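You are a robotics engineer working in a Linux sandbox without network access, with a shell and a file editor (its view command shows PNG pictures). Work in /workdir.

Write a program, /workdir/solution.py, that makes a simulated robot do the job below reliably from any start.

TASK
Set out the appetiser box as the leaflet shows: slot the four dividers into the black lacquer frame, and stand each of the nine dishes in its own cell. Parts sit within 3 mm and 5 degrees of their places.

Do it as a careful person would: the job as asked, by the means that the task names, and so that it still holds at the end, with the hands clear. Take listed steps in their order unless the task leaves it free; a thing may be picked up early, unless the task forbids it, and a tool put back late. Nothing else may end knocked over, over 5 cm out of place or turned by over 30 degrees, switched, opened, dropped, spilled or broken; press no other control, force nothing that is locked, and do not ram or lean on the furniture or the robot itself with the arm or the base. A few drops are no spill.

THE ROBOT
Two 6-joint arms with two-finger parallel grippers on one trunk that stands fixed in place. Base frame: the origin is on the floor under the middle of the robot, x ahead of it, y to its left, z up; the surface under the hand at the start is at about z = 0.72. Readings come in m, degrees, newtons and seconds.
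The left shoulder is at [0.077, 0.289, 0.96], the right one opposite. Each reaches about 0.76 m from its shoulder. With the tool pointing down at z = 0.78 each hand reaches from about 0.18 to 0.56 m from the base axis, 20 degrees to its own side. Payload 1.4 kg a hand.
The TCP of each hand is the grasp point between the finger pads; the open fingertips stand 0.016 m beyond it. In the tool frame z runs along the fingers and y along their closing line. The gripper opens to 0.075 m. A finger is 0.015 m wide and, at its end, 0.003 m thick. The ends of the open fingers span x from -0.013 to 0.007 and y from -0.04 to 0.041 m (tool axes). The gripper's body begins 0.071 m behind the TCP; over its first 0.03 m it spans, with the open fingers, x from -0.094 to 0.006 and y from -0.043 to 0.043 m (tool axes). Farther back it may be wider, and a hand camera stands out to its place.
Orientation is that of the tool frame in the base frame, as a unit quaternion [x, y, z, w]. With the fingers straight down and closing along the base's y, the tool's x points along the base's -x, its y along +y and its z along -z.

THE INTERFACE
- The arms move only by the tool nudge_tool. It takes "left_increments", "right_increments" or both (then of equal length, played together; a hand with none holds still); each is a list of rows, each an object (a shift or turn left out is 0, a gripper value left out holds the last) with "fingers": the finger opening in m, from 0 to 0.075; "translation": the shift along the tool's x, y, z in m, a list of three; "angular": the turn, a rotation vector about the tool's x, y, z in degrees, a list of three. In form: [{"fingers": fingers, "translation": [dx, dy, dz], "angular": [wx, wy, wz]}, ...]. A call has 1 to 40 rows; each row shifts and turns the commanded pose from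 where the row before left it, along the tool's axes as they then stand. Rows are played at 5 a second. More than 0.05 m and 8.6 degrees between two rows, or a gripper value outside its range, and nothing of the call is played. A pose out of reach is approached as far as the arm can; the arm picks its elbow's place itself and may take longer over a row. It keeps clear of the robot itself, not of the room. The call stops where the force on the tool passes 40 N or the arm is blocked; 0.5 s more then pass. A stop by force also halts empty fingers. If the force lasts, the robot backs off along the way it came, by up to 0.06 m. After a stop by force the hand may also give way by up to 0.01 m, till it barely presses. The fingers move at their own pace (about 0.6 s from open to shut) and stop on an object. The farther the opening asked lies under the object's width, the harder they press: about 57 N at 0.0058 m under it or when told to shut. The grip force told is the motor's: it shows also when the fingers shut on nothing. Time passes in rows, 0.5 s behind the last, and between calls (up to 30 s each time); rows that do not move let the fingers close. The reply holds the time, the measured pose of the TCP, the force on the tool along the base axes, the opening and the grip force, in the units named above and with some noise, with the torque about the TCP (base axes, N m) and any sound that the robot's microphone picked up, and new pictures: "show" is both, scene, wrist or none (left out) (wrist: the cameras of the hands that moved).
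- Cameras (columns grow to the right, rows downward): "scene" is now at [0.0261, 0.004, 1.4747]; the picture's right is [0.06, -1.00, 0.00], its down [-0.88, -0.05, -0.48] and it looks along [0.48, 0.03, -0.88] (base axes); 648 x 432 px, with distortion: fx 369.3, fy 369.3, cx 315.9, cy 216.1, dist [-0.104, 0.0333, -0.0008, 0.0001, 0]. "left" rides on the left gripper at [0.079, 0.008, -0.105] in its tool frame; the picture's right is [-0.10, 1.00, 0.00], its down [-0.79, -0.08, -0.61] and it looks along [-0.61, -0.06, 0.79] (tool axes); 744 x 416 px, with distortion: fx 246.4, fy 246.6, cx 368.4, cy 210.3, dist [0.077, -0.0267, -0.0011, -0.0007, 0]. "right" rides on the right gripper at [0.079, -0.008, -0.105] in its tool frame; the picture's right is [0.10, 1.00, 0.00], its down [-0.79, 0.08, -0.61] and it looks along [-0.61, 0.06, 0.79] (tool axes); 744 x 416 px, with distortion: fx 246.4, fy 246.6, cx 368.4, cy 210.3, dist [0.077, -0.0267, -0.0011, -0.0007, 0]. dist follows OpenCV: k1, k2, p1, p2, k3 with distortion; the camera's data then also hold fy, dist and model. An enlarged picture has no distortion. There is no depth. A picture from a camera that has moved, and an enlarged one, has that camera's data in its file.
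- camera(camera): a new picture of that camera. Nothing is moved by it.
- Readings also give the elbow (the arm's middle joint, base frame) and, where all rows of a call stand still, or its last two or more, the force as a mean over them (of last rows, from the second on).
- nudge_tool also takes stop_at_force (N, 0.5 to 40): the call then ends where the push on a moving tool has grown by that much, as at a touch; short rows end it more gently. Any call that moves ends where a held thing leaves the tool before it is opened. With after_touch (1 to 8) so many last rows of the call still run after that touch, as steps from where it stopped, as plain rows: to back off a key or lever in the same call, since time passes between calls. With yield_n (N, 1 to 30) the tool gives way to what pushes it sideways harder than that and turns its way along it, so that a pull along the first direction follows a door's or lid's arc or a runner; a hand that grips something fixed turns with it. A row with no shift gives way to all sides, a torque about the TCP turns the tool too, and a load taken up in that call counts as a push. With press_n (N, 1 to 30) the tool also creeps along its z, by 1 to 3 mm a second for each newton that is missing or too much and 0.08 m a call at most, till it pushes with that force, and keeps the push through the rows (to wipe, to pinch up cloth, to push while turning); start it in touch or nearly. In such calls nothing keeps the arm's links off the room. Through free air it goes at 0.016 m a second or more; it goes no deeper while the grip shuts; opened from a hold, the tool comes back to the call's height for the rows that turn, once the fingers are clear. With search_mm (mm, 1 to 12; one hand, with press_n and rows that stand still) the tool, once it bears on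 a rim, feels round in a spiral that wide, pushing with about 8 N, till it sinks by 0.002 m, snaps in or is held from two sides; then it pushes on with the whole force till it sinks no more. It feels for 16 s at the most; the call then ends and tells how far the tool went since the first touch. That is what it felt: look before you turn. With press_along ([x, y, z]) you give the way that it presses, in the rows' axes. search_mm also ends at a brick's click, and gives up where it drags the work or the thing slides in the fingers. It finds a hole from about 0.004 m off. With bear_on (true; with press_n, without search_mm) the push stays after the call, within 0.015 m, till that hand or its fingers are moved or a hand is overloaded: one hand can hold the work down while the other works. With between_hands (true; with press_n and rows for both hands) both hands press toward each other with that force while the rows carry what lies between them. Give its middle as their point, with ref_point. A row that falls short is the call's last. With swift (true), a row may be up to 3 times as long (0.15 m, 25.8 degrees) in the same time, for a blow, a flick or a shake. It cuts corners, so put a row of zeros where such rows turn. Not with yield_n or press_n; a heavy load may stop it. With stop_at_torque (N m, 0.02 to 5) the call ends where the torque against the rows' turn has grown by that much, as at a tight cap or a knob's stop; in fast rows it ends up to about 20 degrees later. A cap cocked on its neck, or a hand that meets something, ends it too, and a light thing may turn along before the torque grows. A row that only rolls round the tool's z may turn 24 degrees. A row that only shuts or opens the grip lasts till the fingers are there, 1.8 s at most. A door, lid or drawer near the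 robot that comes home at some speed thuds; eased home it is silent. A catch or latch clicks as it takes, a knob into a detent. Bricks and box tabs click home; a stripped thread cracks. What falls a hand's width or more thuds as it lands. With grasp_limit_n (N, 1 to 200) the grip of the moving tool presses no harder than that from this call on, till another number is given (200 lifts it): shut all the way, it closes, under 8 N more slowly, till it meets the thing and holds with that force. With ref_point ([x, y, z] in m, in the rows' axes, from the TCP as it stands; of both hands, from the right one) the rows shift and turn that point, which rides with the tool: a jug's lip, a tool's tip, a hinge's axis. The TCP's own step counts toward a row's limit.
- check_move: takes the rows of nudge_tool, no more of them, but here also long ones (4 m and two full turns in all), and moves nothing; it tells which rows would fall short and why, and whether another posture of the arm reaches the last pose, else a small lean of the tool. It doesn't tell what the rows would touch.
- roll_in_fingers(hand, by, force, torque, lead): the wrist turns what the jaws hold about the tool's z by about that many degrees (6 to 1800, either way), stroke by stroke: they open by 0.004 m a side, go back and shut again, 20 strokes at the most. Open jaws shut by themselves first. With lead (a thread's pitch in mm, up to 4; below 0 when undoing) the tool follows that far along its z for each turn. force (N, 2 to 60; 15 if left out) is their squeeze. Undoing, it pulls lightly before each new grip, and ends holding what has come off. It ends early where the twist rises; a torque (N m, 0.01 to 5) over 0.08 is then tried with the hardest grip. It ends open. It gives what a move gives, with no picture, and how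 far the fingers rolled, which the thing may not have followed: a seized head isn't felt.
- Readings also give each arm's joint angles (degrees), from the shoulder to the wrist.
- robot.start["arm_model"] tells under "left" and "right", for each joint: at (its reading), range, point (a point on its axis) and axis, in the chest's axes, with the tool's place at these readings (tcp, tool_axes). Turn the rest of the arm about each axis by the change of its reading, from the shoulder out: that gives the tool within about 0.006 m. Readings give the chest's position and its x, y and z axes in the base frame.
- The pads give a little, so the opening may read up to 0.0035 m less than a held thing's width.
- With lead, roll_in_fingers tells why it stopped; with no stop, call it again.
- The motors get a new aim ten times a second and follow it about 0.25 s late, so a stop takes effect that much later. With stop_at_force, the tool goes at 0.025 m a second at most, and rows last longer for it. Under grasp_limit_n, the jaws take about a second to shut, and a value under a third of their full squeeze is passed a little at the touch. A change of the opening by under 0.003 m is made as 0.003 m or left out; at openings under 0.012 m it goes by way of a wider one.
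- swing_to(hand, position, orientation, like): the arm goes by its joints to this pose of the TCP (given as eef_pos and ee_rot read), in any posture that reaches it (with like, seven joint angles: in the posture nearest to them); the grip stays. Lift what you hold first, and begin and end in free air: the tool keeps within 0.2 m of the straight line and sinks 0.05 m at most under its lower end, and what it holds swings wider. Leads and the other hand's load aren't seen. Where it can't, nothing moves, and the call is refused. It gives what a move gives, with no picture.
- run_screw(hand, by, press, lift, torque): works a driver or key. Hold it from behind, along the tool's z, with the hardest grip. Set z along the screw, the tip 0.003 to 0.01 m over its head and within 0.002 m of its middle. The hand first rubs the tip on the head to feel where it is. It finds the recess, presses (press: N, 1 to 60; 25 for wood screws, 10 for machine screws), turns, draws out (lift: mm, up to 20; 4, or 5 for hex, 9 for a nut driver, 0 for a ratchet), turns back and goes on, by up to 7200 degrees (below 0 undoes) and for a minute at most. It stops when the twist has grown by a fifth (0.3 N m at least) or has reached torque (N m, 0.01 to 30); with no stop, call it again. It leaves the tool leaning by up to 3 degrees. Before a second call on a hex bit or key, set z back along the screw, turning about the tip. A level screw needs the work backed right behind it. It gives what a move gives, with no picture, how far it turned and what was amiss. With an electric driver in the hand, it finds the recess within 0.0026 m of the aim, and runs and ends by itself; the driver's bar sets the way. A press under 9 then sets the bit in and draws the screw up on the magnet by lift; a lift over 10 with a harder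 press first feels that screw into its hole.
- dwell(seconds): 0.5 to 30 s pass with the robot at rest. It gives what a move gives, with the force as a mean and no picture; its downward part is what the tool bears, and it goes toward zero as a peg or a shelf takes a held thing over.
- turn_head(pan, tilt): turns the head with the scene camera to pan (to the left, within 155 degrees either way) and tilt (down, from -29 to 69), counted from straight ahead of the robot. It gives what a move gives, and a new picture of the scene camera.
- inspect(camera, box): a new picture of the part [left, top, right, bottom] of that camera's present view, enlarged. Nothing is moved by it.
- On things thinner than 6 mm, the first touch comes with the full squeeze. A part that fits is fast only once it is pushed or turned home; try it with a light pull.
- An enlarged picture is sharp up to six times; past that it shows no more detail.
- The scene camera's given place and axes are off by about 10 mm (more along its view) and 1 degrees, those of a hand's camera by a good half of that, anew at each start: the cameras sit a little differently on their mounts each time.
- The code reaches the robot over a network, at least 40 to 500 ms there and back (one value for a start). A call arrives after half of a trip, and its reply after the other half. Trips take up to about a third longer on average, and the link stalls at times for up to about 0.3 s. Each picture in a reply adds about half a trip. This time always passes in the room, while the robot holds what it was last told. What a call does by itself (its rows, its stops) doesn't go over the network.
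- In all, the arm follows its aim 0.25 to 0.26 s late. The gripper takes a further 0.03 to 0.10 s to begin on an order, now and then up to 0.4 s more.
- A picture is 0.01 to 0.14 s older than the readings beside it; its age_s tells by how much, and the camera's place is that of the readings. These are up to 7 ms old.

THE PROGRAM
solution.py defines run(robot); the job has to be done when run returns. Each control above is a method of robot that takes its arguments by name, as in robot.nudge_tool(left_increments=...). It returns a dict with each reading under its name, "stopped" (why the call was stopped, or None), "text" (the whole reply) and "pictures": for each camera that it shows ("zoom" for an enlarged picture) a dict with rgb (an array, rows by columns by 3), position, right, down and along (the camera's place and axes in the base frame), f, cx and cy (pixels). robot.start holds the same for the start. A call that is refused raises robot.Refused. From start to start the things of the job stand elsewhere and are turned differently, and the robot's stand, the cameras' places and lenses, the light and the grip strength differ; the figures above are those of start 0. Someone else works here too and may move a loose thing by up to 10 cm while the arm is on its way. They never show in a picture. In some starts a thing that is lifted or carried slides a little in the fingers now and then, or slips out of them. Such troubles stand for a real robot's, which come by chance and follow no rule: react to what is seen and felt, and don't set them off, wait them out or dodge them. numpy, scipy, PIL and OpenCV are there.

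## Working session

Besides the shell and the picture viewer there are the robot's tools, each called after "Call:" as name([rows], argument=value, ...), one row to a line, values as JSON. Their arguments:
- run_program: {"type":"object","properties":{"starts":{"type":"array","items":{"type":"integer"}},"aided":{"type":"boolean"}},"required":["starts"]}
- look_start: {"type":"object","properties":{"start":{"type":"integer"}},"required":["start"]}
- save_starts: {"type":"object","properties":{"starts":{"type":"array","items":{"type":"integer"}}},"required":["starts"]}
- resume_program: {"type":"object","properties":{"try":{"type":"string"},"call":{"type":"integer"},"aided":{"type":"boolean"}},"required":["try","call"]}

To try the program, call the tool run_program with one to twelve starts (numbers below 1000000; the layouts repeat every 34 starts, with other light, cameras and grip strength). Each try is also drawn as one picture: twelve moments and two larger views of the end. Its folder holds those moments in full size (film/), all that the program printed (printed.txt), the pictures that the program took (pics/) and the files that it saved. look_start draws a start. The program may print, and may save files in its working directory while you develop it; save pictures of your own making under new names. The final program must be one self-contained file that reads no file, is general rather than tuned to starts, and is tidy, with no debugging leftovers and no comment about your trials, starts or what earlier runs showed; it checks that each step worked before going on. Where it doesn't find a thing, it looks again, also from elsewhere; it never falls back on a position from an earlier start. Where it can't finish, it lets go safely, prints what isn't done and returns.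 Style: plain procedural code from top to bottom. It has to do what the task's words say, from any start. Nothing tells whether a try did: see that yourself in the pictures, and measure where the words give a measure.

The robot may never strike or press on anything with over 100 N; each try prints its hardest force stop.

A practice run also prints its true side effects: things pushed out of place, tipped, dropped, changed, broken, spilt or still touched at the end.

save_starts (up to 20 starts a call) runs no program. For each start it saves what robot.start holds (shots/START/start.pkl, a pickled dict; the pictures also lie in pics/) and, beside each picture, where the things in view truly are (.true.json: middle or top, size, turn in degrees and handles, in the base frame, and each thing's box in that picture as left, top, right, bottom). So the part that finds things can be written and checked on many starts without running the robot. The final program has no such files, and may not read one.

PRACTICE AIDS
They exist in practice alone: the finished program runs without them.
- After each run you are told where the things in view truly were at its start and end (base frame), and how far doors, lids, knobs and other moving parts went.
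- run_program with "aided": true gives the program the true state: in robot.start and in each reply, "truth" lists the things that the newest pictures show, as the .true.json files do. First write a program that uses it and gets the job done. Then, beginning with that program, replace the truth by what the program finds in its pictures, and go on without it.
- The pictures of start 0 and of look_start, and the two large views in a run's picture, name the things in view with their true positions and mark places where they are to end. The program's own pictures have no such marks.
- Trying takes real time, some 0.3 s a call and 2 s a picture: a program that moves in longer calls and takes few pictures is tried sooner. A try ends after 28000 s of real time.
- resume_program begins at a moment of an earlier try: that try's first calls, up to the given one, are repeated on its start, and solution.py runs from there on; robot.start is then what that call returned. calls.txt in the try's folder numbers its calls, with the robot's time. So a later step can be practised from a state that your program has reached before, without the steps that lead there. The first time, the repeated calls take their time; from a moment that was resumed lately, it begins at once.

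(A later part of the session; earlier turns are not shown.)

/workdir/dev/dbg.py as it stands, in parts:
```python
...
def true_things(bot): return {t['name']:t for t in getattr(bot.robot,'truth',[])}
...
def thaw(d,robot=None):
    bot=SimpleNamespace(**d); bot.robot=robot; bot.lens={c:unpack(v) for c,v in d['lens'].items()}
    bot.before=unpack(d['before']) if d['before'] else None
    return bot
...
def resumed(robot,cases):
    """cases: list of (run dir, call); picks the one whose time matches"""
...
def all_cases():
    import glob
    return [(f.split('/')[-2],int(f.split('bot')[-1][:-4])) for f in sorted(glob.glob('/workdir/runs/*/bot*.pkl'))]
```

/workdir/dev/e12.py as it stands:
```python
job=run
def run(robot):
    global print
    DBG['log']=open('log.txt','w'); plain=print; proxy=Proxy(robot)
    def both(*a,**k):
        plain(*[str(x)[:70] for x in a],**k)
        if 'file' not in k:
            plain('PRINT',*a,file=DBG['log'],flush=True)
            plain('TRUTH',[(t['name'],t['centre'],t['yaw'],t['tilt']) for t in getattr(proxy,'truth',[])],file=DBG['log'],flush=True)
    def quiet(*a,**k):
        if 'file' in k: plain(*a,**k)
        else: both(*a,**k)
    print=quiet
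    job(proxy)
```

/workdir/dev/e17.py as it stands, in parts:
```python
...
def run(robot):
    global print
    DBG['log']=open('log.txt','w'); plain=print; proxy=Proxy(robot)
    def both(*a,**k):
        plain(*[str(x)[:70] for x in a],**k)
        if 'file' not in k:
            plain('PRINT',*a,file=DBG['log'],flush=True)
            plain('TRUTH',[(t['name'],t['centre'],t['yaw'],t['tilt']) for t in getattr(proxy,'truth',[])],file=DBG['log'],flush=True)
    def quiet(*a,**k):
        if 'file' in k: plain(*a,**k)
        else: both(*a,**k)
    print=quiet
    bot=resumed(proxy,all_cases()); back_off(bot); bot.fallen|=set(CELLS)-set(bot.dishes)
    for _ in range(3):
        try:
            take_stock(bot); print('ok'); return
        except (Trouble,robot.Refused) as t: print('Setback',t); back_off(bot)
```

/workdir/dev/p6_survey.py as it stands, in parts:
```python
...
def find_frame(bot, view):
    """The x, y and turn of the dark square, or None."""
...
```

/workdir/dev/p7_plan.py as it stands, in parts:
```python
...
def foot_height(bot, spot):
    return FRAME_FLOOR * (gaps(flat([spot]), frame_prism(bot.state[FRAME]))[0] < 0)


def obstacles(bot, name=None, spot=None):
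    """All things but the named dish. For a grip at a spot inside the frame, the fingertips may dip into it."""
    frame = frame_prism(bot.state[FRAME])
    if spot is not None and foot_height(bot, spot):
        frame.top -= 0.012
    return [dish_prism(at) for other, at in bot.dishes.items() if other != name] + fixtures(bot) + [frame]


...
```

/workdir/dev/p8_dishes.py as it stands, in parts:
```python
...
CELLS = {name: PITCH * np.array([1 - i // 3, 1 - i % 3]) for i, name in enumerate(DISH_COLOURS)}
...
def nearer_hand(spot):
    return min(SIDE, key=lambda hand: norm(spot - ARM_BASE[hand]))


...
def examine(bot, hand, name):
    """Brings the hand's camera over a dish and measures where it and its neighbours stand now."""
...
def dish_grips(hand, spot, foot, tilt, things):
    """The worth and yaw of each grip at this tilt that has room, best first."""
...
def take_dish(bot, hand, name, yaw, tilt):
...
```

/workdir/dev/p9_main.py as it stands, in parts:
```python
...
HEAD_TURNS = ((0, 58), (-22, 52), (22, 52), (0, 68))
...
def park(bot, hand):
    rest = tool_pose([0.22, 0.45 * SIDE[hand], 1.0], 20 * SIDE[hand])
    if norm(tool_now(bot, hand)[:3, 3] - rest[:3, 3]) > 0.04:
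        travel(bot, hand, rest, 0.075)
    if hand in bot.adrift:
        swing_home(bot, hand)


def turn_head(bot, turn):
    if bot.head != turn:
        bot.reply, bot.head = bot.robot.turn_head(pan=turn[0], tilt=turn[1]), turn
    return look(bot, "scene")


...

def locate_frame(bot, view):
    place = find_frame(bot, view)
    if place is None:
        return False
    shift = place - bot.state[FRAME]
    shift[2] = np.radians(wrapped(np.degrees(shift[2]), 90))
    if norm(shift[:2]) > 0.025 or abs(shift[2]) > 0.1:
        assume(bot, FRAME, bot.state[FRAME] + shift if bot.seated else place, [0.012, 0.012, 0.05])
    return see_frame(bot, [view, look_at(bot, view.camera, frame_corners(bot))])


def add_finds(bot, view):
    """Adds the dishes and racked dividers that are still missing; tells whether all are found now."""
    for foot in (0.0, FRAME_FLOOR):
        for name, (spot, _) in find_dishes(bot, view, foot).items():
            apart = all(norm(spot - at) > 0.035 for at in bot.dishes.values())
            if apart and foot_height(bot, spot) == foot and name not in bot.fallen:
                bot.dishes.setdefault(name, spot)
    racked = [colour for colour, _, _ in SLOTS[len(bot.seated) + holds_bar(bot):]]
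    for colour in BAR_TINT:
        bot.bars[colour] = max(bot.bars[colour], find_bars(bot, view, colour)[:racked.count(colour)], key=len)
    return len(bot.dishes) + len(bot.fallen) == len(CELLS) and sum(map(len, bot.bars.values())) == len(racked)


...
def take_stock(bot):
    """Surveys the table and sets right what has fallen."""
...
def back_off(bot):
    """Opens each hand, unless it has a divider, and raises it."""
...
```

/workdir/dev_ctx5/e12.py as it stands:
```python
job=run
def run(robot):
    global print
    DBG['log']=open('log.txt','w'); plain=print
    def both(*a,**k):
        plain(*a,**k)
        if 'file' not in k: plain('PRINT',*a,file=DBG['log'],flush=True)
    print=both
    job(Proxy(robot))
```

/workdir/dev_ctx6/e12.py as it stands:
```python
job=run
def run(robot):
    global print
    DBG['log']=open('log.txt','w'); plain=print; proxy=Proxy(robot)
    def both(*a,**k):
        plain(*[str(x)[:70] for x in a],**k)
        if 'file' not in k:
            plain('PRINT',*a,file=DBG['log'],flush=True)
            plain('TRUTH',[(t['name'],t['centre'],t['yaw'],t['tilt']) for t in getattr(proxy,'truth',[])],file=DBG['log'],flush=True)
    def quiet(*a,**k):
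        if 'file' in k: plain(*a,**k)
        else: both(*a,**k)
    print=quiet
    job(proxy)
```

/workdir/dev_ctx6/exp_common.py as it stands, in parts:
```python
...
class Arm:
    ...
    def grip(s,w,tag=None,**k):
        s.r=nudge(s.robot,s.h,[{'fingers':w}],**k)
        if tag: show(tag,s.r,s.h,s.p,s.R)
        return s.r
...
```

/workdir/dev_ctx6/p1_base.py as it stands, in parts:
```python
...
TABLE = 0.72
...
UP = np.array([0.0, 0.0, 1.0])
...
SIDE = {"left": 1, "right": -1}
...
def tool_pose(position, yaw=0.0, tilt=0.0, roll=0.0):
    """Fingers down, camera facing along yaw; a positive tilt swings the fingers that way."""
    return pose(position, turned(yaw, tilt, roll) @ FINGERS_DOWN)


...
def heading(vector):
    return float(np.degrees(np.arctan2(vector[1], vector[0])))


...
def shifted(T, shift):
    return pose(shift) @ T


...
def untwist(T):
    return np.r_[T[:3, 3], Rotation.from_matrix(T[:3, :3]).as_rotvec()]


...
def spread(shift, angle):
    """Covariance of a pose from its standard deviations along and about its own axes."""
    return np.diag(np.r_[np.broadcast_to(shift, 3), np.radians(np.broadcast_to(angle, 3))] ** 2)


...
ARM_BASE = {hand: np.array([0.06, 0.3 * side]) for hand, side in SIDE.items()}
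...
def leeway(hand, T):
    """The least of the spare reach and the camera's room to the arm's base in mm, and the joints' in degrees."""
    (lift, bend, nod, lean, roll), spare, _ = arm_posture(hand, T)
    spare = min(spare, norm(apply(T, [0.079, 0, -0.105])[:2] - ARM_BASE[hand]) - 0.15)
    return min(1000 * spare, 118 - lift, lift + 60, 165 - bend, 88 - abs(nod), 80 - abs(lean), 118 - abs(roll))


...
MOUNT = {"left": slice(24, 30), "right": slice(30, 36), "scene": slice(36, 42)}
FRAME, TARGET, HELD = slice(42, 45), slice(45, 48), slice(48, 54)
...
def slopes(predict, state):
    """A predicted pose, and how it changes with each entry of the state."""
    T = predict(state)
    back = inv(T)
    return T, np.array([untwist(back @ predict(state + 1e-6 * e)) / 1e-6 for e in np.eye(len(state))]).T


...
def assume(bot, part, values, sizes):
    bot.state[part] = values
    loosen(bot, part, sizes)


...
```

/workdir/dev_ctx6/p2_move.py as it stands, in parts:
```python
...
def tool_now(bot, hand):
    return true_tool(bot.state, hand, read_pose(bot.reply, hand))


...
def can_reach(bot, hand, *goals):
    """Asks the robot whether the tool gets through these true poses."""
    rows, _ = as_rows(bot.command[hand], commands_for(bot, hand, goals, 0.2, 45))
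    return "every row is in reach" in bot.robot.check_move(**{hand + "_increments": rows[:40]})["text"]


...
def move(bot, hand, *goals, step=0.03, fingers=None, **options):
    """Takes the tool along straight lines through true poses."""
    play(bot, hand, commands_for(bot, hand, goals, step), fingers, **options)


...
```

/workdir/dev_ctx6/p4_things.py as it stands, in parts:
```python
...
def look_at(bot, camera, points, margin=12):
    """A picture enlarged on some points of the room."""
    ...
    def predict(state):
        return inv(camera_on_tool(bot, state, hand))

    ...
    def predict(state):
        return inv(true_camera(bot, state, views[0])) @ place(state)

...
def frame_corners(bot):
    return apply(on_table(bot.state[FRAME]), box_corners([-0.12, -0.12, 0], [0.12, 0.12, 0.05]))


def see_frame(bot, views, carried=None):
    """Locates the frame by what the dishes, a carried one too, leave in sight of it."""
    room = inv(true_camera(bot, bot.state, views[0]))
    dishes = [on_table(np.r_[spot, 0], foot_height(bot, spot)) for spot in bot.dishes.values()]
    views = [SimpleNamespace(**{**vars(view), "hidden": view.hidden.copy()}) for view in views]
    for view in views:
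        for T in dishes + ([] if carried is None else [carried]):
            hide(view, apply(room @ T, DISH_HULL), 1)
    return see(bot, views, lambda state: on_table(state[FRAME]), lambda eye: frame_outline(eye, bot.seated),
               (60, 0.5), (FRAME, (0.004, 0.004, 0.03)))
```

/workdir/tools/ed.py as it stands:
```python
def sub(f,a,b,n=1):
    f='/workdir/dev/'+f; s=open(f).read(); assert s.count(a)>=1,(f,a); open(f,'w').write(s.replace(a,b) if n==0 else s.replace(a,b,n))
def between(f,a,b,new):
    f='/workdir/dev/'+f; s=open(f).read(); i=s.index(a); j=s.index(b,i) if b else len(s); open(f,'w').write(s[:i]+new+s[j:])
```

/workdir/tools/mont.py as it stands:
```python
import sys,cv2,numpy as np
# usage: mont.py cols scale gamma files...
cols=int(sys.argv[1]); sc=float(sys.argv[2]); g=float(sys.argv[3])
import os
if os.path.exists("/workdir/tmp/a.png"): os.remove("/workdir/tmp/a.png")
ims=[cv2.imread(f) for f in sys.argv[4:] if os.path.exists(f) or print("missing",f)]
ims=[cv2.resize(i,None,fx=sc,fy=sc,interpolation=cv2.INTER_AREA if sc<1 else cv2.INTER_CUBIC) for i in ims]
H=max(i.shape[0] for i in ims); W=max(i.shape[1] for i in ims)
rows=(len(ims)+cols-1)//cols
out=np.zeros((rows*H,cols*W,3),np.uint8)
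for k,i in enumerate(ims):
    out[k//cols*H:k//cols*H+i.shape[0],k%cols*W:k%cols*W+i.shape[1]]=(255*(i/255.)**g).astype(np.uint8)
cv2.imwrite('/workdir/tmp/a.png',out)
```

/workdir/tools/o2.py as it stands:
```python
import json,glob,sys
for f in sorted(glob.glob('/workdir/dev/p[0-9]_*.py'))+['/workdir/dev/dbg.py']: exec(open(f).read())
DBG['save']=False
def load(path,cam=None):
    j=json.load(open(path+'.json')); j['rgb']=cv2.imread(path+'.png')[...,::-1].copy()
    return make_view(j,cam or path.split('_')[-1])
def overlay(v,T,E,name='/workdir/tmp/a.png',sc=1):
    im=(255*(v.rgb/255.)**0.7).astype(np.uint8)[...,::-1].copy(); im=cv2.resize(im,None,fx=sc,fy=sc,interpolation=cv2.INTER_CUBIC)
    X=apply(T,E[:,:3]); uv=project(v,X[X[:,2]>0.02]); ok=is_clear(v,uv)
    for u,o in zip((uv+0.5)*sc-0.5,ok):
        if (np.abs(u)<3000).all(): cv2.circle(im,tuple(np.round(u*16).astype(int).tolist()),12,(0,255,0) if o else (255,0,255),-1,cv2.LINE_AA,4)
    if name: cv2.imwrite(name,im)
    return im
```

```bash
cd /workdir && ls runs/037_start106/f0*; cat > tmp/t3.py <<'E'
exec(open('/workdir/tools/o2.py').read())
bot=thaw(pickle.load(open(sorted(glob.glob('runs/037_start106/case*.pkl'))[0],'rb'))['bot'])
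P=sorted(glob.glob('runs/037_start106/pics/*_scene.png')); Z=sorted(glob.glob('runs/037_start106/pics/*_zoom.png')); print(P[:3],Z[:2])
views=[load(P[0][:-4]),load(Z[0][:-4],'scene')]
old=learn
def learn(bot,predict,fit):
    T,H=slopes(predict,bot.state); r=untwist(inv(T)@fit.pose); s=bot.state.copy(); old(bot,predict,fit)
    print(' r',r,'sd',np.sqrt(np.diag(inv(fit.weight))),'after',untwist(inv(predict(bot.state))@fit.pose)); print('  d',(bot.state-s)[36:45])
for mask in (0,1):
    keep=bot.dishes
    if not mask: bot.dishes={}
    for k in range(2):
        bot.cov[MOUNT["scene"], MOUNT["scene"]] += spread(0.003, 0.05); see_frame(bot,views)
    bot.dishes=keep
print(views[0].pose,bot.before.pose)
E
python3 tmp/t3.py; python3 tools/mont.py 2 1 1 runs/037_start106/d001*
```

```text
['runs/037_start106/pics/411_scene.png', 'runs/037_start106/pics/413_scene.png', 'runs/037_start106/pics/448_scene.png'] ['runs/037_start106/pics/412_zoom.png', 'runs/037_start106/pics/417_zoom.png']
   [1] frame_s found=1024 share=0.75 surprise=0.4/0.4
 r [-0.      0.      0.0001  0.0005  0.002   0.0001] sd [0.0008 0.0002 0.0017 0.0065 0.0051 0.0019] after [-0.0001  0.      0.0003  0.0005  0.0018  0.0001]
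  d [-0.      0.0002 -0.0002  0.0003  0.     -0.      0.0001 -0.      0.    ]
   [2] frame_s found=1026 share=0.75 surprise=0.3/0.3
 r [-0.0001  0.      0.0003  0.0005  0.0019  0.0001] sd [0.0008 0.0002 0.0017 0.0065 0.0051 0.0019] after [-0.0001  0.      0.0003  0.0004  0.0016  0.0001]
  d [-0.      0.0002 -0.      0.0003  0.     -0.      0.     -0.      0.    ]
   [3] frame_s found=925 share=0.76 surprise=0.7/0.7
 r [ 0.0009 -0.     -0.0024 -0.002  -0.0017 -0.0001] sd [0.0009 0.0002 0.002  0.0066 0.0055 0.0018] after [ 0.0004 -0.0001 -0.0008 -0.0017 -0.0015 -0.0002]
  d [ 0.0002 -0.0006 -0.0017 -0.0002 -0.0002  0.0002 -0.      0.      0.    ]
   [4] frame_s found=920 share=0.75 surprise=0.5/0.5
 r [-0.0006  0.      0.0018  0.0011  0.0008  0.0001] sd [0.0007 0.0002 0.0017 0.0068 0.0056 0.0018] after [-0.0002  0.      0.0004  0.0011  0.0007  0.0001]
  d [-0.0001  0.0004  0.0014  0.0001  0.0001 -0.0001  0.     -0.      0.    ]
[[-0.0001 -0.8481  0.5298  0.0308]
 [-1.      0.0001 -0.      0.    ]
 [-0.     -0.5298 -0.8481  1.4792]
 [ 0.      0.      0.      1.    ]] [[-0.0001 -0.8481  0.5298  0.0308]
 [-1.      0.0001 -0.0001  0.    ]
 [ 0.     -0.5298 -0.8481  1.4792]
 [ 0.      0.      0.      1.    ]]ls: cannot access 'runs/037_start106/f0*': No such file or directory
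```

View /workdir/tmp/a.png

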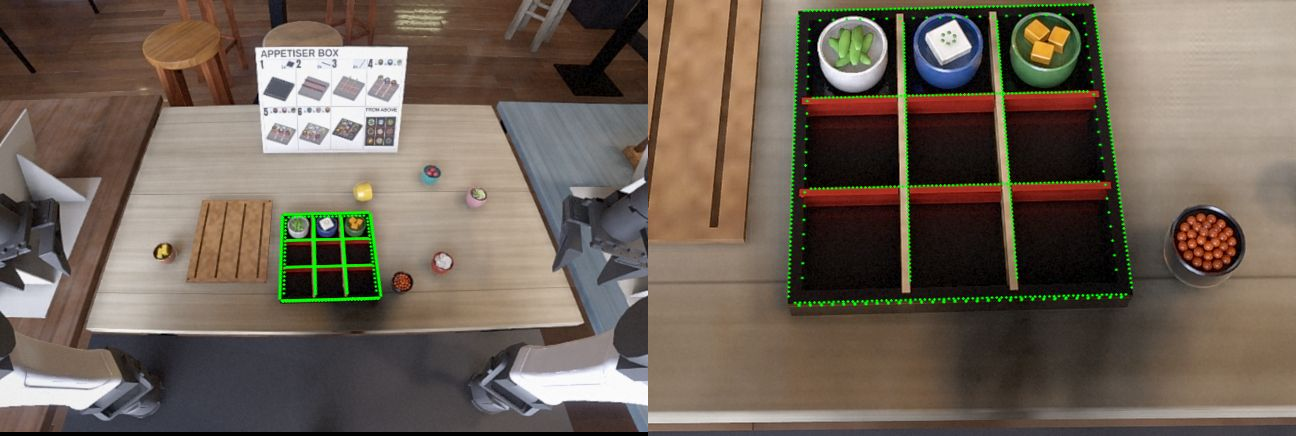

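```bash
cd /workdir && ls runs/037_start106/pics/*.png | sed 's/.*\///' | tr '\n' ' '; cat > tmp/t3.py <<'E'
exec(open('/workdir/tools/o2.py').read())
bot=thaw(pickle.load(open('runs/034_start106/bot356.pkl','rb')))
old=learn
def learn(bot,predict,fit):
    T,H=slopes(predict,bot.state); r=untwist(inv(T)@fit.pose); s=bot.state.copy(); old(bot,predict,fit)
    print(' r',r,'sd',np.sqrt(np.diag(inv(fit.weight))),'after',untwist(inv(predict(bot.state))@fit.pose)); print('  d',(bot.state-s)[36:45])
bot.dishes={}
for n in (411,448):
    views=[load(f'runs/037_start106/pics/{n}_scene'),load(f'runs/037_start106/pics/{n+1}_zoom','scene')]
    bot.cov[MOUNT["scene"], MOUNT["scene"]] += spread(0.003, 0.05); print(find_frame(bot,views[0]),bot.state[FRAME]); see_frame(bot,views)
E
python3 tmp/t3.py; grep -n "frame_s" runs/034_start106/log.txt | tail -5
```

```text
411_scene.png 412_zoom.png 413_scene.png 417_zoom.png 421_zoom.png 425_zoom.png 437_zoom.png 448_scene.png 449_zoom.png 450_scene.png 454_zoom.png 458_zoom.png 462_zoom.png 472_zoom.png 485_scene.png 486_zoom.png 487_scene.png 491_zoom.png 495_zoom.png 499_zoom.png 510_zoom.png 521_scene.png 522_zoom.png [ 0.334 -0.044  0.   ] [ 0.3835 -0.0357  0.024 ]
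   [1] frame_s found=1024 share=0.75 surprise=0.5/0.5
 r [ 0.0002 -0.     -0.0004  0.0005  0.0023  0.    ] sd [0.0008 0.0002 0.0017 0.0065 0.0051 0.0019] after [-0.0001  0.      0.0002  0.0005  0.002   0.    ]
  d [-0.0001  0.0002 -0.0007  0.0003  0.     -0.      0.      0.     -0.    ]
[ 0.334 -0.044  0.   ] [ 0.3836 -0.0357  0.024 ]
   [2] frame_s found=1030 share=0.76 surprise=0.8/0.7
 r [ 0.001  -0.0001 -0.0024 -0.003  -0.0004 -0.    ] sd [0.001  0.0002 0.0021 0.0066 0.0055 0.002 ] after [ 0.0003 -0.0001 -0.0007 -0.0026 -0.0004 -0.0001]
  d [ 0.0002 -0.0003 -0.0018  0.     -0.0003  0.0002  0.      0.      0.0001]
494:   [116] frame_s found=1038 share=0.76 surprise=0.4/0.4
551:   [129] frame_s found=1054 share=0.78 surprise=4.3/4.1
590:   [134] frame_s found=1076 share=0.79 surprise=4.1/3.9
641:   [138] frame_s found=1042 share=0.77 surprise=4.2/4.0
692:   [142] frame_s found=1029 share=0.76 surprise=4.2/4.0
```

```bash
cd /workdir && cat runs/034*/log.txt runs/027*/log.txt runs/025*/log.txt | grep " frame_s" | sed 's/.*share=\([0-9.]*\).*surprise=\([0-9.]*\).*/\1 \2/' | python3 -c "
import sys,numpy as np
a=np.loadtxt(sys.stdin); print(len(a),np.percentile(a[:,0],[0,1,5,25,50,100]),np.sort(a[:,1])[-25:])"
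python3 - <<'E'
import sys; sys.path.insert(0,'tools')
from ed import *
between('p9_main.py','def locate_frame','def add_finds','''def locate_frame(bot, view):
    """Looks for the frame where it was, then wherever the picture shows a dark square."""
    if bot.area is not None and see_frame(bot, [view, look_at(bot, view.camera, frame_corners(bot))], share=0.62):
        return True
    place = find_frame(bot, view)
    if place is None:
        return False
    if bot.seated:
        place[2] += np.pi / 2 * np.round((bot.state[FRAME][2] - place[2]) / (np.pi / 2))
    assume(bot, FRAME, place, [0.012, 0.012, 0.05])
    return see_frame(bot, [view, look_at(bot, view.camera, frame_corners(bot))])


''')
sub('p3_see.py','def see_frame(bot, views, carried=None):','def see_frame(bot, views, carried=None, share=0.5):')
sub('p3_see.py','(60, 0.5), (FRAME','(60, share), (FRAME')
E
```

```text
539 [0.62 0.68 0.71 0.76 0.79 0.87] [2.5 2.5 2.6 2.7 2.8 2.9 2.9 2.9 3.  3.  3.  3.  3.  3.1 3.3 3.9 4.  4.1
 4.2 4.2 4.3 4.3 5.1 6.1 7.3]Traceback (most recent call last):
  File "<stdin>", line 17, in <module>
  File "/workdir/tools/ed.py", line 2, in sub
    f='/workdir/dev/'+f; s=open(f).read(); assert s.count(a)>=1,(f,a); open(f,'w').write(s.replace(a,b) if n==0 else s.replace(a,b,n))
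                                                  ^^^^^^^^^^^^^
AssertionError: ('/workdir/dev/p3_see.py', 'def see_frame(bot, views, carried=None):')
```

```bash
cd /workdir && python3 - <<'E'
import sys; sys.path.insert(0,'tools')
from ed import *
sub('p4_things.py','def see_frame(bot, views, carried=None):','def see_frame(bot, views, carried=None, share=0.5):')
sub('p4_things.py','(60, 0.5), (FRAME','(60, share), (FRAME')
# forced-drop test bench: the dev program lets a dish go in an awkward pose, then the ordinary recovery takes over
s=open('dev/e12.py').read()
open('dev/e18.py','w').write(s.replace("    job(proxy)\n","""    bot=resumed(proxy,all_cases()); back_off(bot); bot.fallen|=set(CELLS)-set(bot.dishes)
    def stock():
        for _ in range(3):
            try:
                take_stock(bot); return True
            except (Trouble,robot.Refused) as t: print('Setback',t); back_off(bot)
    stock(); rng=np.random.default_rng(SEED)
    for k in range(TRIALS):
        loose=[n for n,at in bot.dishes.items() if not foot_height(bot,at) and 0.28<norm(at-ARM_BASE[nearer_hand(at)])<0.55]
        name=loose[rng.integers(len(loose))]; hand=nearer_hand(bot.dishes[name])
        try:
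            examine(bot,hand,name); spot=bot.dishes[name]
            tilts=[t for t in (50,45,40,35,30,20,10,0) if dish_grips(hand,spot,0,t,obstacles(bot,name))]
            if not tilts: continue
            take_dish(bot,hand,name,dish_grips(hand,spot,0,tilts[0],obstacles(bot,name))[0][1],tilts[0]); bot.dishes.pop(name); bot.fallen.add(name)
            for _ in range(200):
                at=bot.state[FRAME][:2]+rng.uniform([-0.12,-0.2],[0.1,0.2]); T=tool_pose(np.r_[at,TABLE+rng.uniform(0.10,0.13)],heading(at-ARM_BASE[hand])+rng.uniform(-60,60),rng.uniform(-40,-10),rng.uniform(-30,30))
                if leeway(hand,T)>5 and can_reach(bot,hand,shifted(tool_now(bot,hand),0.08*UP),T): break
            move(bot,hand,shifted(tool_now(bot,hand),0.08*UP),T); grip(bot,hand,0.075); proxy.dwell(seconds=2)
        except (Trouble,robot.Refused) as t: print('bench',t); back_off(bot)
        for h in SIDE: park(bot,h)
        turn_head(bot,HEAD_TURNS[0]); t=true_things(bot).get(name+' dish'); print('drop',name,t and (t['centre'],t['tilt']))
        if not stock(): return
        t=true_things(bot).get(name+' dish'); print('  ->',t and (t['centre'],t['tilt']))
""").replace("job=run","SEED,TRIALS=1,7"))
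E
bash tools/mk.sh e18; python3 -c "import solution"
```

```text
(no output)
```

Call:
resume_program(try="034_start106", call=356, aided=true)

```text
start 106: the program ran to its end; ended at 963 s after 294 calls; force stops 0; side effects: hb dish brown on the floor; picture: runs/039_start106/film.png
truly, at the start (base frame, m): lacquer frame middle [0.551, -0.078, 0.735], turned -88.0 degrees; red divider middle [0.44, 0.298, 0.735], turned 0.0 degrees; pale divider middle [0.44, 0.246, 0.735], turned 0.0 degrees; red divider middle [0.44, 0.194, 0.735], turned 0.0 degrees; pale divider middle [0.44, 0.142, 0.735], turned 0.0 degrees; edamame dish middle [0.364, -0.541, 0.742], turned 144.0 degrees; tofu dish middle [0.501, -0.273, 0.742], turned 90.0 degrees; pumpkin dish middle [0.298, -0.121, 0.742], turned -85.0 degrees; black bean dish middle [0.606, -0.26, 0.742], turned -80.0 degrees; radish dish middle [0.354, -0.313, 0.742], turned -156.0 degrees; roe dish middle [0.304, -0.204, 0.742], turned -56.0 degrees; omelette dish middle [0.263, 0.033, 0.742], turned -136.0 degrees; cucumber dish middle [0.554, -0.458, 0.742], turned 117.0 degrees; plum dish middle [0.634, -0.341, 0.742], turned 64.0 degrees
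truly, at the end (base frame, m): lacquer frame middle [0.385, -0.039, 0.735], turned -87.0 degrees; red divider middle [0.349, -0.042, 0.739], turned -87.0 degrees; pale divider middle [0.384, -0.003, 0.739], turned 3.0 degrees; red divider middle [0.422, -0.037, 0.739], turned -87.0 degrees; pale divider middle [0.387, -0.076, 0.739], turned 3.0 degrees; edamame dish middle [0.456, 0.037, 0.75], turned -134.0 degrees; tofu dish middle [0.46, -0.035, 0.75], turned 123.0 degrees; pumpkin dish middle [0.462, -0.109, 0.75], turned -94.0 degrees; black bean dish middle [0.522, -0.239, 0.742], turned -140.0 degrees; radish dish middle [0.306, -0.05, 0.75], turned -90.0 degrees; roe dish middle [0.304, -0.204, 0.742], turned -56.0 degrees; omelette dish middle [-0.062, 0.529, 0.027], turned 55.0 degrees; cucumber dish middle [0.554, -0.458, 0.742], turned 117.0 degrees; plum dish middle [0.634, -0.341, 0.742], turned 64.0 degrees; sushi boat leaflet middle [0.439, 0.78, 0.873], turned 178.0 degrees
drop radish ([0.305, -0.042, 0.75], 0)
  -> ([0.305, -0.042, 0.75], 0)
drop omelette ([-0.062, 0.529, 0.027], 62)
Setback the dish is not in the fingers
Setback stopped in row 7 (left hand): the arm was blocked; the commanded pose 
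Setback a fallen dish is not to be found
```

```bash
cd /workdir && for d in runs/039*; do grep -E "poses|fallen |turn |still|PRINT|STOP|TEXT" $d/log.txt | sed "s/{'name.*centre'//; s/'size[^y]*//; s/, 'foot.*//" | cut -c1-170; done
```

```text
   poses [(0.59, [0.2, -1.0, 0.1]), (0.37, [0.9, 0.2, 0.3]), (0.37, [0.5, -0.7, -0.5]), (0.35, [0.1, 0.9, -0.5]), (0.34, [-0.6, -0.3, 0.7])]
   fallen black bean right [ 0.5744 -0.1421  0.7461] [ 0.2005 -0.9766  0.0774] : [0.573, -0.135, 0.746], yaw': 14.0, 'tilt': 90
   turn [12. 40.  0.] [0. 0. 0.] 0.075 put [ 0.52   -0.26    0.7473] [ 5. -0.  0.] range(-30, 51, 10)
   still there 0.39148891615142595
   poses [(0.56, [0.1, -1.0, -0.0]), (0.37, [-0.8, -0.1, -0.6]), (0.36, [1.0, 0.1, 0.2]), (0.35, [0.0, 1.0, -0.3]), (0.34, [1.0, 0.0, 0.1])]
   fallen black bean right [ 0.5304 -0.2613  0.7413] [ 0.0928 -0.9955 -0.0197] : [0.531, -0.253, 0.746], yaw': -176.0, 'tilt': 90
   turn [95. 50.  0.] [0. 0. 0.] 0.075 put [ 0.52   -0.26    0.7466] [ 95. -30.   0.] range(-30, 51, 10)
   still there 0.5108615242534057
PRINT drop radish ([0.305, -0.042, 0.75], 0)
   poses [(0.75, [0.0, -0.0, 1.0]), (0.6, [-0.3, -0.5, 0.8]), (0.56, [0.4, 0.1, -0.9]), (0.56, [0.2, 0.4, -0.9]), (0.55, [-0.4, -0.3, 0.9])]
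   fallen radish right [ 0.3007 -0.0417  0.7543] [ 0.0065 -0.0046  1.    ] : [0.305, -0.042, 0.75], yaw': -92.0, 'tilt': 0
PRINT   -> ([0.305, -0.042, 0.75], 0)
PRINT drop omelette ([-0.062, 0.529, 0.027], 62)
      #138 734.1s l ['travel', 'locate_fallen_dish'] 8 p=[0.3923, 0.6616, 0.85] w=0.0745 g=0.0 F=[-3.4, -3.8, 1.6]  TEXT the left forearm leant on something, up to 8 N
      #141 735.0s l ['travel', 'locate_fallen_dish'] 1 p=[0.3927, 0.6622, 0.8507] w=0.0745 g=0.2 F=[2.7, 1.4, 0.6]  TEXT the left forearm leant on something, up to 4 N
      #142 737.0s l ['travel', 'locate_fallen_dish'] 7 p=[0.391, 0.6783, 0.8525] w=0.0745 g=0.1 F=[-1.0, -1.4, 1.3]  TEXT the left forearm leant on something, up to 8 N
      #145 737.9s l ['travel', 'locate_fallen_dish'] 1 p=[0.3916, 0.679, 0.854] w=0.0745 g=0.1 F=[-0.2, -1.6, -0.5]  TEXT the left forearm leant on something, up to 7 N
      #146 741.2s l ['travel', 'locate_fallen_dish'] 13 p=[0.4077, 0.6605, 0.851] w=0.0745 g=0.1 F=[0.9, 1.7, 1.7]  TEXT the left forearm leant on something, up to 6 N
   poses [(0.16, [-0.0, -0.9, -0.4]), (0.14, [0.0, 0.9, 0.4]), (0.12, [-0.3, 0.7, 0.6]), (0.11, [-0.3, 0.5, -0.8]), (0.1, [1.0, 0.0, 0.3])]
      #148 749.6s l ['travel', 'park'] 1 p=[0.4085, 0.6612, 0.852] w=0.0745 g=0.0 F=[-4.0, -4.4, -0.3]  TEXT the left forearm leant on something, up to 6 N
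   poses [(0.09, [0.0, -1.0, -0.1]), (0.08, [0.9, 0.2, -0.4]), (0.08, [0.0, -0.9, -0.5]), (0.07, [-0.0, 1.0, 0.3]), (0.06, [-1.0, -0.0, 0.0])]
   poses [(0.31, [0.9, 0.0, 0.3]), (0.29, [-0.0, 0.8, -0.6]), (0.28, [-0.0, 1.0, 0.0]), (0.27, [1.0, 0.0, -0.2]), (0.27, [0.0, -1.0, -0.0])]
   fallen omelette left [0.3205 0.0598 0.7517] [0.9457 0.0229 0.3242] : [-0.062, 0.529, 0.027], yaw': 55.0, 'tilt': 62
   turn [  1. -20.   0.] [0.004 0.    0.011] 0.075 put [0.3712 0.3825 0.7502] [-16.  50.  -0.] range(-30, 51, 10)
   still there 0.3233557522127611
PRINT Setback the dish is not in the fingers
      #199 820.4s l ['travel', 'locate_fallen_dish'] 7 p=[0.4146, 0.6717, 0.85] w=0.075 g=0.1 F=[3.5, 3.6, 1.3]  TEXT the left forearm leant on something, up to 5 N
      #202 821.4s l ['travel', 'locate_fallen_dish'] 1 p=[0.4156, 0.6727, 0.8513] w=0.075 g=0.0 F=[-2.6, -2.9, -1.0]  TEXT the left forearm leant on something, up to 5 N
   poses [(0.22, [-0.0, -0.9, -0.4]), (0.16, [-0.0, -0.8, -0.6]), (0.16, [0.0, 1.0, 0.1]), (0.11, [-0.0, -1.0, -0.1]), (0.1, [-0.2, 0.7, 0.7])]
   poses [(0.21, [-0.0, -0.9, -0.4]), (0.16, [-0.0, -0.8, -0.6]), (0.13, [0.0, 1.0, 0.0]), (0.09, [-0.3, 0.6, -0.8]), (0.09, [-0.4, 0.6, 0.7])]
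      #223 861.2s l ['travel', 'locate_fallen_dish'] 7 p=[0.2811, 0.6511, 0.867] w=0.075 g=0.1 F=[1.1, 2.7, 0.9] STOP stopped in row 7 (left hand): the arm was blocked; t
PRINT Setback stopped in row 7 (left hand): the arm was blocked; the commanded pose is now the measured one
      #224 862.0s l ['grip', 'back_off'] 1 p=[0.2813, 0.651, 0.8669] w=0.075 g=0.0 F=[1.6, 2.9, 1.8]  TEXT stops so far: 1
      #225 862.8s l ['back_off', 'stock'] 1 p=[0.2813, 0.651, 0.8669] w=0.075 g=0.1 F=[1.4, 2.1, 1.3]  TEXT stops so far: 1
      #226 863.6s r ['grip', 'back_off'] 1 p=[0.2251, -0.4458, 0.9971] w=0.0745 g=0.0 F=[0.0, -0.9, -0.7]  TEXT stops so far: 1
      #227 864.3s r ['back_off', 'stock'] 1 p=[0.2251, -0.4458, 0.9971] w=0.0745 g=0.0 F=[0.5, 0.3, 0.3]  TEXT stops so far: 1
      #228 865.1s l ['travel', 'park'] 1 p=[0.2813, 0.651, 0.8669] w=0.075 g=0.0 F=[2.2, 2.6, 0.7]  TEXT stops so far: 1
      #229 867.1s l ['travel', 'park'] 7 p=[0.2228, 0.4515, 1.0021] w=0.075 g=0.1 F=[0.7, 1.2, -0.6]  TEXT stops so far: 1
      #236 872.3s l ['travel', 'locate_fallen_dish'] 1 p=[0.2245, 0.4514, 1.0012] w=0.075 g=0.0 F=[0.3, 0.2, -1.1]  TEXT stops so far: 1
      #237 874.7s l ['travel', 'locate_fallen_dish'] 9 p=[0.4393, 0.6552, 0.8486] w=0.075 g=0.1 F=[-3.3, -2.8, 0.1]  TEXT stops so far: 1
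      #240 875.7s l ['travel', 'locate_fallen_dish'] 1 p=[0.4411, 0.6538, 0.8489] w=0.075 g=0.1 F=[-3.5, -1.6, 0.2]  TEXT stops so far: 1
      #241 877.6s l ['travel', 'locate_fallen_dish'] 7 p=[0.432, 0.671, 0.8478] w=0.075 g=0.1 F=[-2.2, -2.7, 0.1]  TEXT stops so far: 1
      #244 878.6s l ['travel', 'locate_fallen_dish'] 1 p=[0.4329, 0.6704, 0.8481] w=0.075 g=0.0 F=[-0.5, 0.1, 0.4]  TEXT stops so far: 1
      #245 881.8s l ['travel', 'locate_fallen_dish'] 13 p=[0.4487, 0.6503, 0.8475] w=0.075 g=0.1 F=[-3.3, -2.6, -1.5]  TEXT stops so far: 1
   poses [(0.16, [-0.0, -0.8, -0.6]), (0.15, [0.0, 1.0, 0.1]), (0.06, [-0.2, -1.0, -0.2]), (0.05, [-0.6, -0.3, 0.8]), (0.05, [0.0, 0.8, 0.6])]
      #247 890.5s l ['travel', 'park'] 1 p=[0.4483, 0.6496, 0.8462] w=0.075 g=0.1 F=[2.1, 2.1, 0.3]  TEXT stops so far: 1
      #248 893.9s l ['travel', 'park'] 13 p=[0.2259, 0.4521, 0.9998] w=0.075 g=0.0 F=[1.1, 0.4, -0.2]  TEXT stops so far: 1
      #250 894.7s l ['travel', 'locate_fallen_dish'] 1 p=[0.226, 0.452, 0.9992] w=0.075 g=0.1 F=[0.3, 0.8, 1.3]  TEXT stops so far: 1
      #251 897.1s l ['travel', 'locate_fallen_dish'] 9 p=[0.4366, 0.6519, 0.8484] w=0.075 g=0.1 F=[-4.3, -4.1, 0.0]  TEXT stops so far: 1
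      #254 898.0s l ['travel', 'locate_fallen_dish'] 1 p=[0.4365, 0.6498, 0.847] w=0.075 g=0.1 F=[3.9, 3.0, -0.2]  TEXT stops so far: 1
      #255 900.0s l ['travel', 'locate_fallen_dish'] 7 p=[0.4316, 0.6676, 0.8479] w=0.075 g=0.2 F=[-3.1, -3.5, -0.2]  TEXT stops so far: 1
      #258 901.0s l ['travel', 'locate_fallen_dish'] 1 p=[0.4318, 0.6678, 0.8492] w=0.075 g=0.1 F=[-2.6, -3.5, 0.0]  TEXT stops so far: 1
      #259 904.1s l ['travel', 'locate_fallen_dish'] 13 p=[0.4489, 0.648, 0.848] w=0.075 g=0.1 F=[-3.8, -2.6, -0.2]  TEXT stops so far: 1
   poses [(0.17, [-0.0, -0.8, -0.6]), (0.15, [0.0, 1.0, 0.1]), (0.08, [-0.9, 0.0, -0.5]), (0.08, [1.0, -0.0, -0.1]), (0.07, [0.1, -0.4, -0.9])]
      #261 912.5s l ['travel', 'park'] 1 p=[0.4489, 0.648, 0.8484] w=0.075 g=0.0 F=[-1.2, -1.5, 0.0]  TEXT stops so far: 1
      #262 915.7s l ['travel', 'park'] 13 p=[0.2262, 0.4525, 1.0023] w=0.075 g=0.0 F=[1.2, 1.8, 1.2]  TEXT stops so far: 1
      #264 916.5s l ['travel', 'locate_fallen_dish'] 1 p=[0.2267, 0.4531, 1.0029] w=0.075 g=0.0 F=[-0.4, -0.8, -1.0]  TEXT stops so far: 1
      #265 918.9s l ['travel', 'locate_fallen_dish'] 9 p=[0.4361, 0.654, 0.8464] w=0.075 g=0.0 F=[-0.5, -1.1, 0.8]  TEXT stops so far: 1
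      #268 919.9s l ['travel', 'locate_fallen_dish'] 1 p=[0.436, 0.6527, 0.8446] w=0.075 g=0.1 F=[2.1, 2.1, -0.5]  TEXT stops so far: 1
      #269 921.9s l ['travel', 'locate_fallen_dish'] 7 p=[0.4316, 0.6704, 0.8472] w=0.075 g=0.0 F=[-3.9, -3.0, -1.1]  TEXT stops so far: 1
      #272 922.8s l ['travel', 'locate_fallen_dish'] 1 p=[0.4318, 0.6706, 0.8476] w=0.075 g=0.1 F=[0.7, 1.0, 0.1]  TEXT stops so far: 1
      #273 926.0s l ['travel', 'locate_fallen_dish'] 13 p=[0.4483, 0.6495, 0.8476] w=0.075 g=0.1 F=[-4.2, -2.6, -0.4]  TEXT stops so far: 1
   poses [(0.2, [0.0, 0.8, 0.6]), (0.16, [0.0, 1.0, 0.1]), (0.08, [-0.9, 0.1, -0.4]), (0.08, [1.0, -0.0, -0.1]), (0.06, [0.1, -1.0, 0.2])]
      #275 934.6s l ['travel', 'park'] 1 p=[0.4488, 0.6505, 0.848] w=0.075 g=0.0 F=[-2.6, -3.6, -1.2]  TEXT stops so far: 1
      #276 937.8s l ['travel', 'park'] 13 p=[0.2271, 0.4521, 1.0006] w=0.075 g=0.0 F=[0.8, 0.6, 0.6]  TEXT stops so far: 1
      #278 938.6s l ['travel', 'locate_fallen_dish'] 1 p=[0.2279, 0.4519, 1.0002] w=0.075 g=0.2 F=[-0.7, 0.0, 0.5]  TEXT stops so far: 1
      #279 941.0s l ['travel', 'locate_fallen_dish'] 9 p=[0.4449, 0.657, 0.8475] w=0.075 g=0.0 F=[-3.1, -3.2, 0.3]  TEXT stops so far: 1
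      #282 942.0s l ['travel', 'locate_fallen_dish'] 1 p=[0.4461, 0.6567, 0.8477] w=0.075 g=0.1 F=[1.2, 0.9, 0.9]  TEXT stops so far: 1
      #283 943.9s l ['travel', 'locate_fallen_dish'] 7 p=[0.4386, 0.6697, 0.8479] w=0.075 g=0.1 F=[-2.5, -2.5, -0.7]  TEXT stops so far: 1
      #286 944.9s l ['travel', 'locate_fallen_dish'] 1 p=[0.4387, 0.6697, 0.8481] w=0.075 g=0.1 F=[0.3, 0.3, 0.3]  TEXT stops so far: 1
      #287 948.2s l ['travel', 'locate_fallen_dish'] 13 p=[0.4549, 0.6493, 0.8475] w=0.075 g=0.0 F=[-3.1, -1.3, 0.3]  TEXT stops so far: 1
   poses [(0.16, [-0.0, -0.8, -0.6]), (0.16, [-0.0, -0.8, -0.6]), (0.16, [0.0, 1.0, 0.1]), (0.12, [-0.0, -1.0, -0.1]), (0.08, [-0.9, -0.1, -0.4])]
      #289 956.9s l ['travel', 'park'] 1 p=[0.4548, 0.6495, 0.8476] w=0.075 g=0.0 F=[-2.1, -1.7, 0.6]  TEXT stops so far: 1
      #290 960.1s l ['travel', 'park'] 13 p=[0.2262, 0.4504, 1.0005] w=0.075 g=0.0 F=[1.9, 1.0, 1.2]  TEXT stops so far: 1
PRINT Setback a fallen dish is not to be found
      #291 960.8s l ['grip', 'back_off'] 1 p=[0.2262, 0.4504, 1.0005] w=0.075 g=0.1 F=[1.5, 0.9, -0.2]  TEXT stops so far: 1
      #292 961.6s l ['back_off', 'stock'] 1 p=[0.2266, 0.4502, 0.9996] w=0.075 g=0.0 F=[0.3, 1.0, 1.2]  TEXT stops so far: 1
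      #293 962.4s r ['grip', 'back_off'] 1 p=[0.2251, -0.4458, 0.9971] w=0.0745 g=0.0 F=[-0.3, -0.4, 0.1]  TEXT stops so far: 1
      #294 963.2s r ['back_off', 'stock'] 1 p=[0.2251, -0.4458, 0.9971] w=0.0745 g=0.0 F=[-0.3, -0.4, 0.0]  TEXT stops so far: 1
```

```bash
cd /workdir; python3 - <<'E'
import re,glob,numpy as np
for f in sorted(glob.glob('runs/03[789]*/log.txt')):
    t=open(f).read()
    for m in re.finditer(r'changed (\[\[.*?\]\]) \[([^\]]*)\]',t,re.S):
        P=np.array(eval(m.group(1))).round(2); s=[float(x) for x in m.group(2).split()]
        print(f[5:8],[(p.tolist(),round(x,2)) for p,x in zip(P[:4],s)])
E
ls runs/039_start106/pics/*_scene.png | sed 's/.*\///' | tr '\n' ' '
```

```text
037 [([0.58, -0.15], 0.97), ([0.21, -0.11], 0.27), ([0.26, -0.13], 0.26), ([0.4, 0.05], 0.23)]
037 [([0.53, -0.27], 0.98), ([0.2, -0.11], 0.28), ([0.43, -0.06], 0.25), ([0.39, 0.06], 0.23)]
037 [([0.52, -0.27], 0.96), ([0.19, -0.11], 0.29), ([0.42, -0.06], 0.24), ([0.37, 0.03], 0.23)]
038 [([0.31, -0.26], 0.98), ([0.54, -0.1], 0.32), ([0.43, -0.68], 0.25), ([0.43, 0.04], 0.16)]
039 [([0.59, -0.14], 0.97), ([0.21, -0.1], 0.27), ([0.27, -0.13], 0.25), ([0.4, 0.05], 0.24)]
039 [([0.55, -0.26], 0.97), ([0.21, -0.1], 0.28), ([0.44, -0.06], 0.25), ([0.29, 0.05], 0.23)]
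039 [([0.29, -0.04], 0.66), ([0.44, -0.07], 0.25), ([0.35, -0.33], 0.23), ([0.31, -0.13], 0.22)]
039 [([0.4, 0.68], 0.36), ([0.1, 0.68], 0.26), ([0.3, 0.05], 0.23), ([0.29, -0.12], 0.21)]
039 [([0.43, 0.67], 0.99), ([0.43, 0.67], 0.99), ([0.28, 0.68], 0.9), ([0.23, 0.67], 0.86)]
039 [([0.45, 0.67], 1.0), ([0.45, 0.67], 1.0), ([0.45, 0.67], 1.0), ([0.45, 0.67], 1.0)]
411_scene.png 413_scene.png 448_scene.png 450_scene.png 484_scene.png 501_scene.png 502_scene.png 504_scene.png 519_scene.png 536_scene.png 537_scene.png 539_scene.png 595_scene.png 597_scene.png 638_scene.png 640_scene.png 
```

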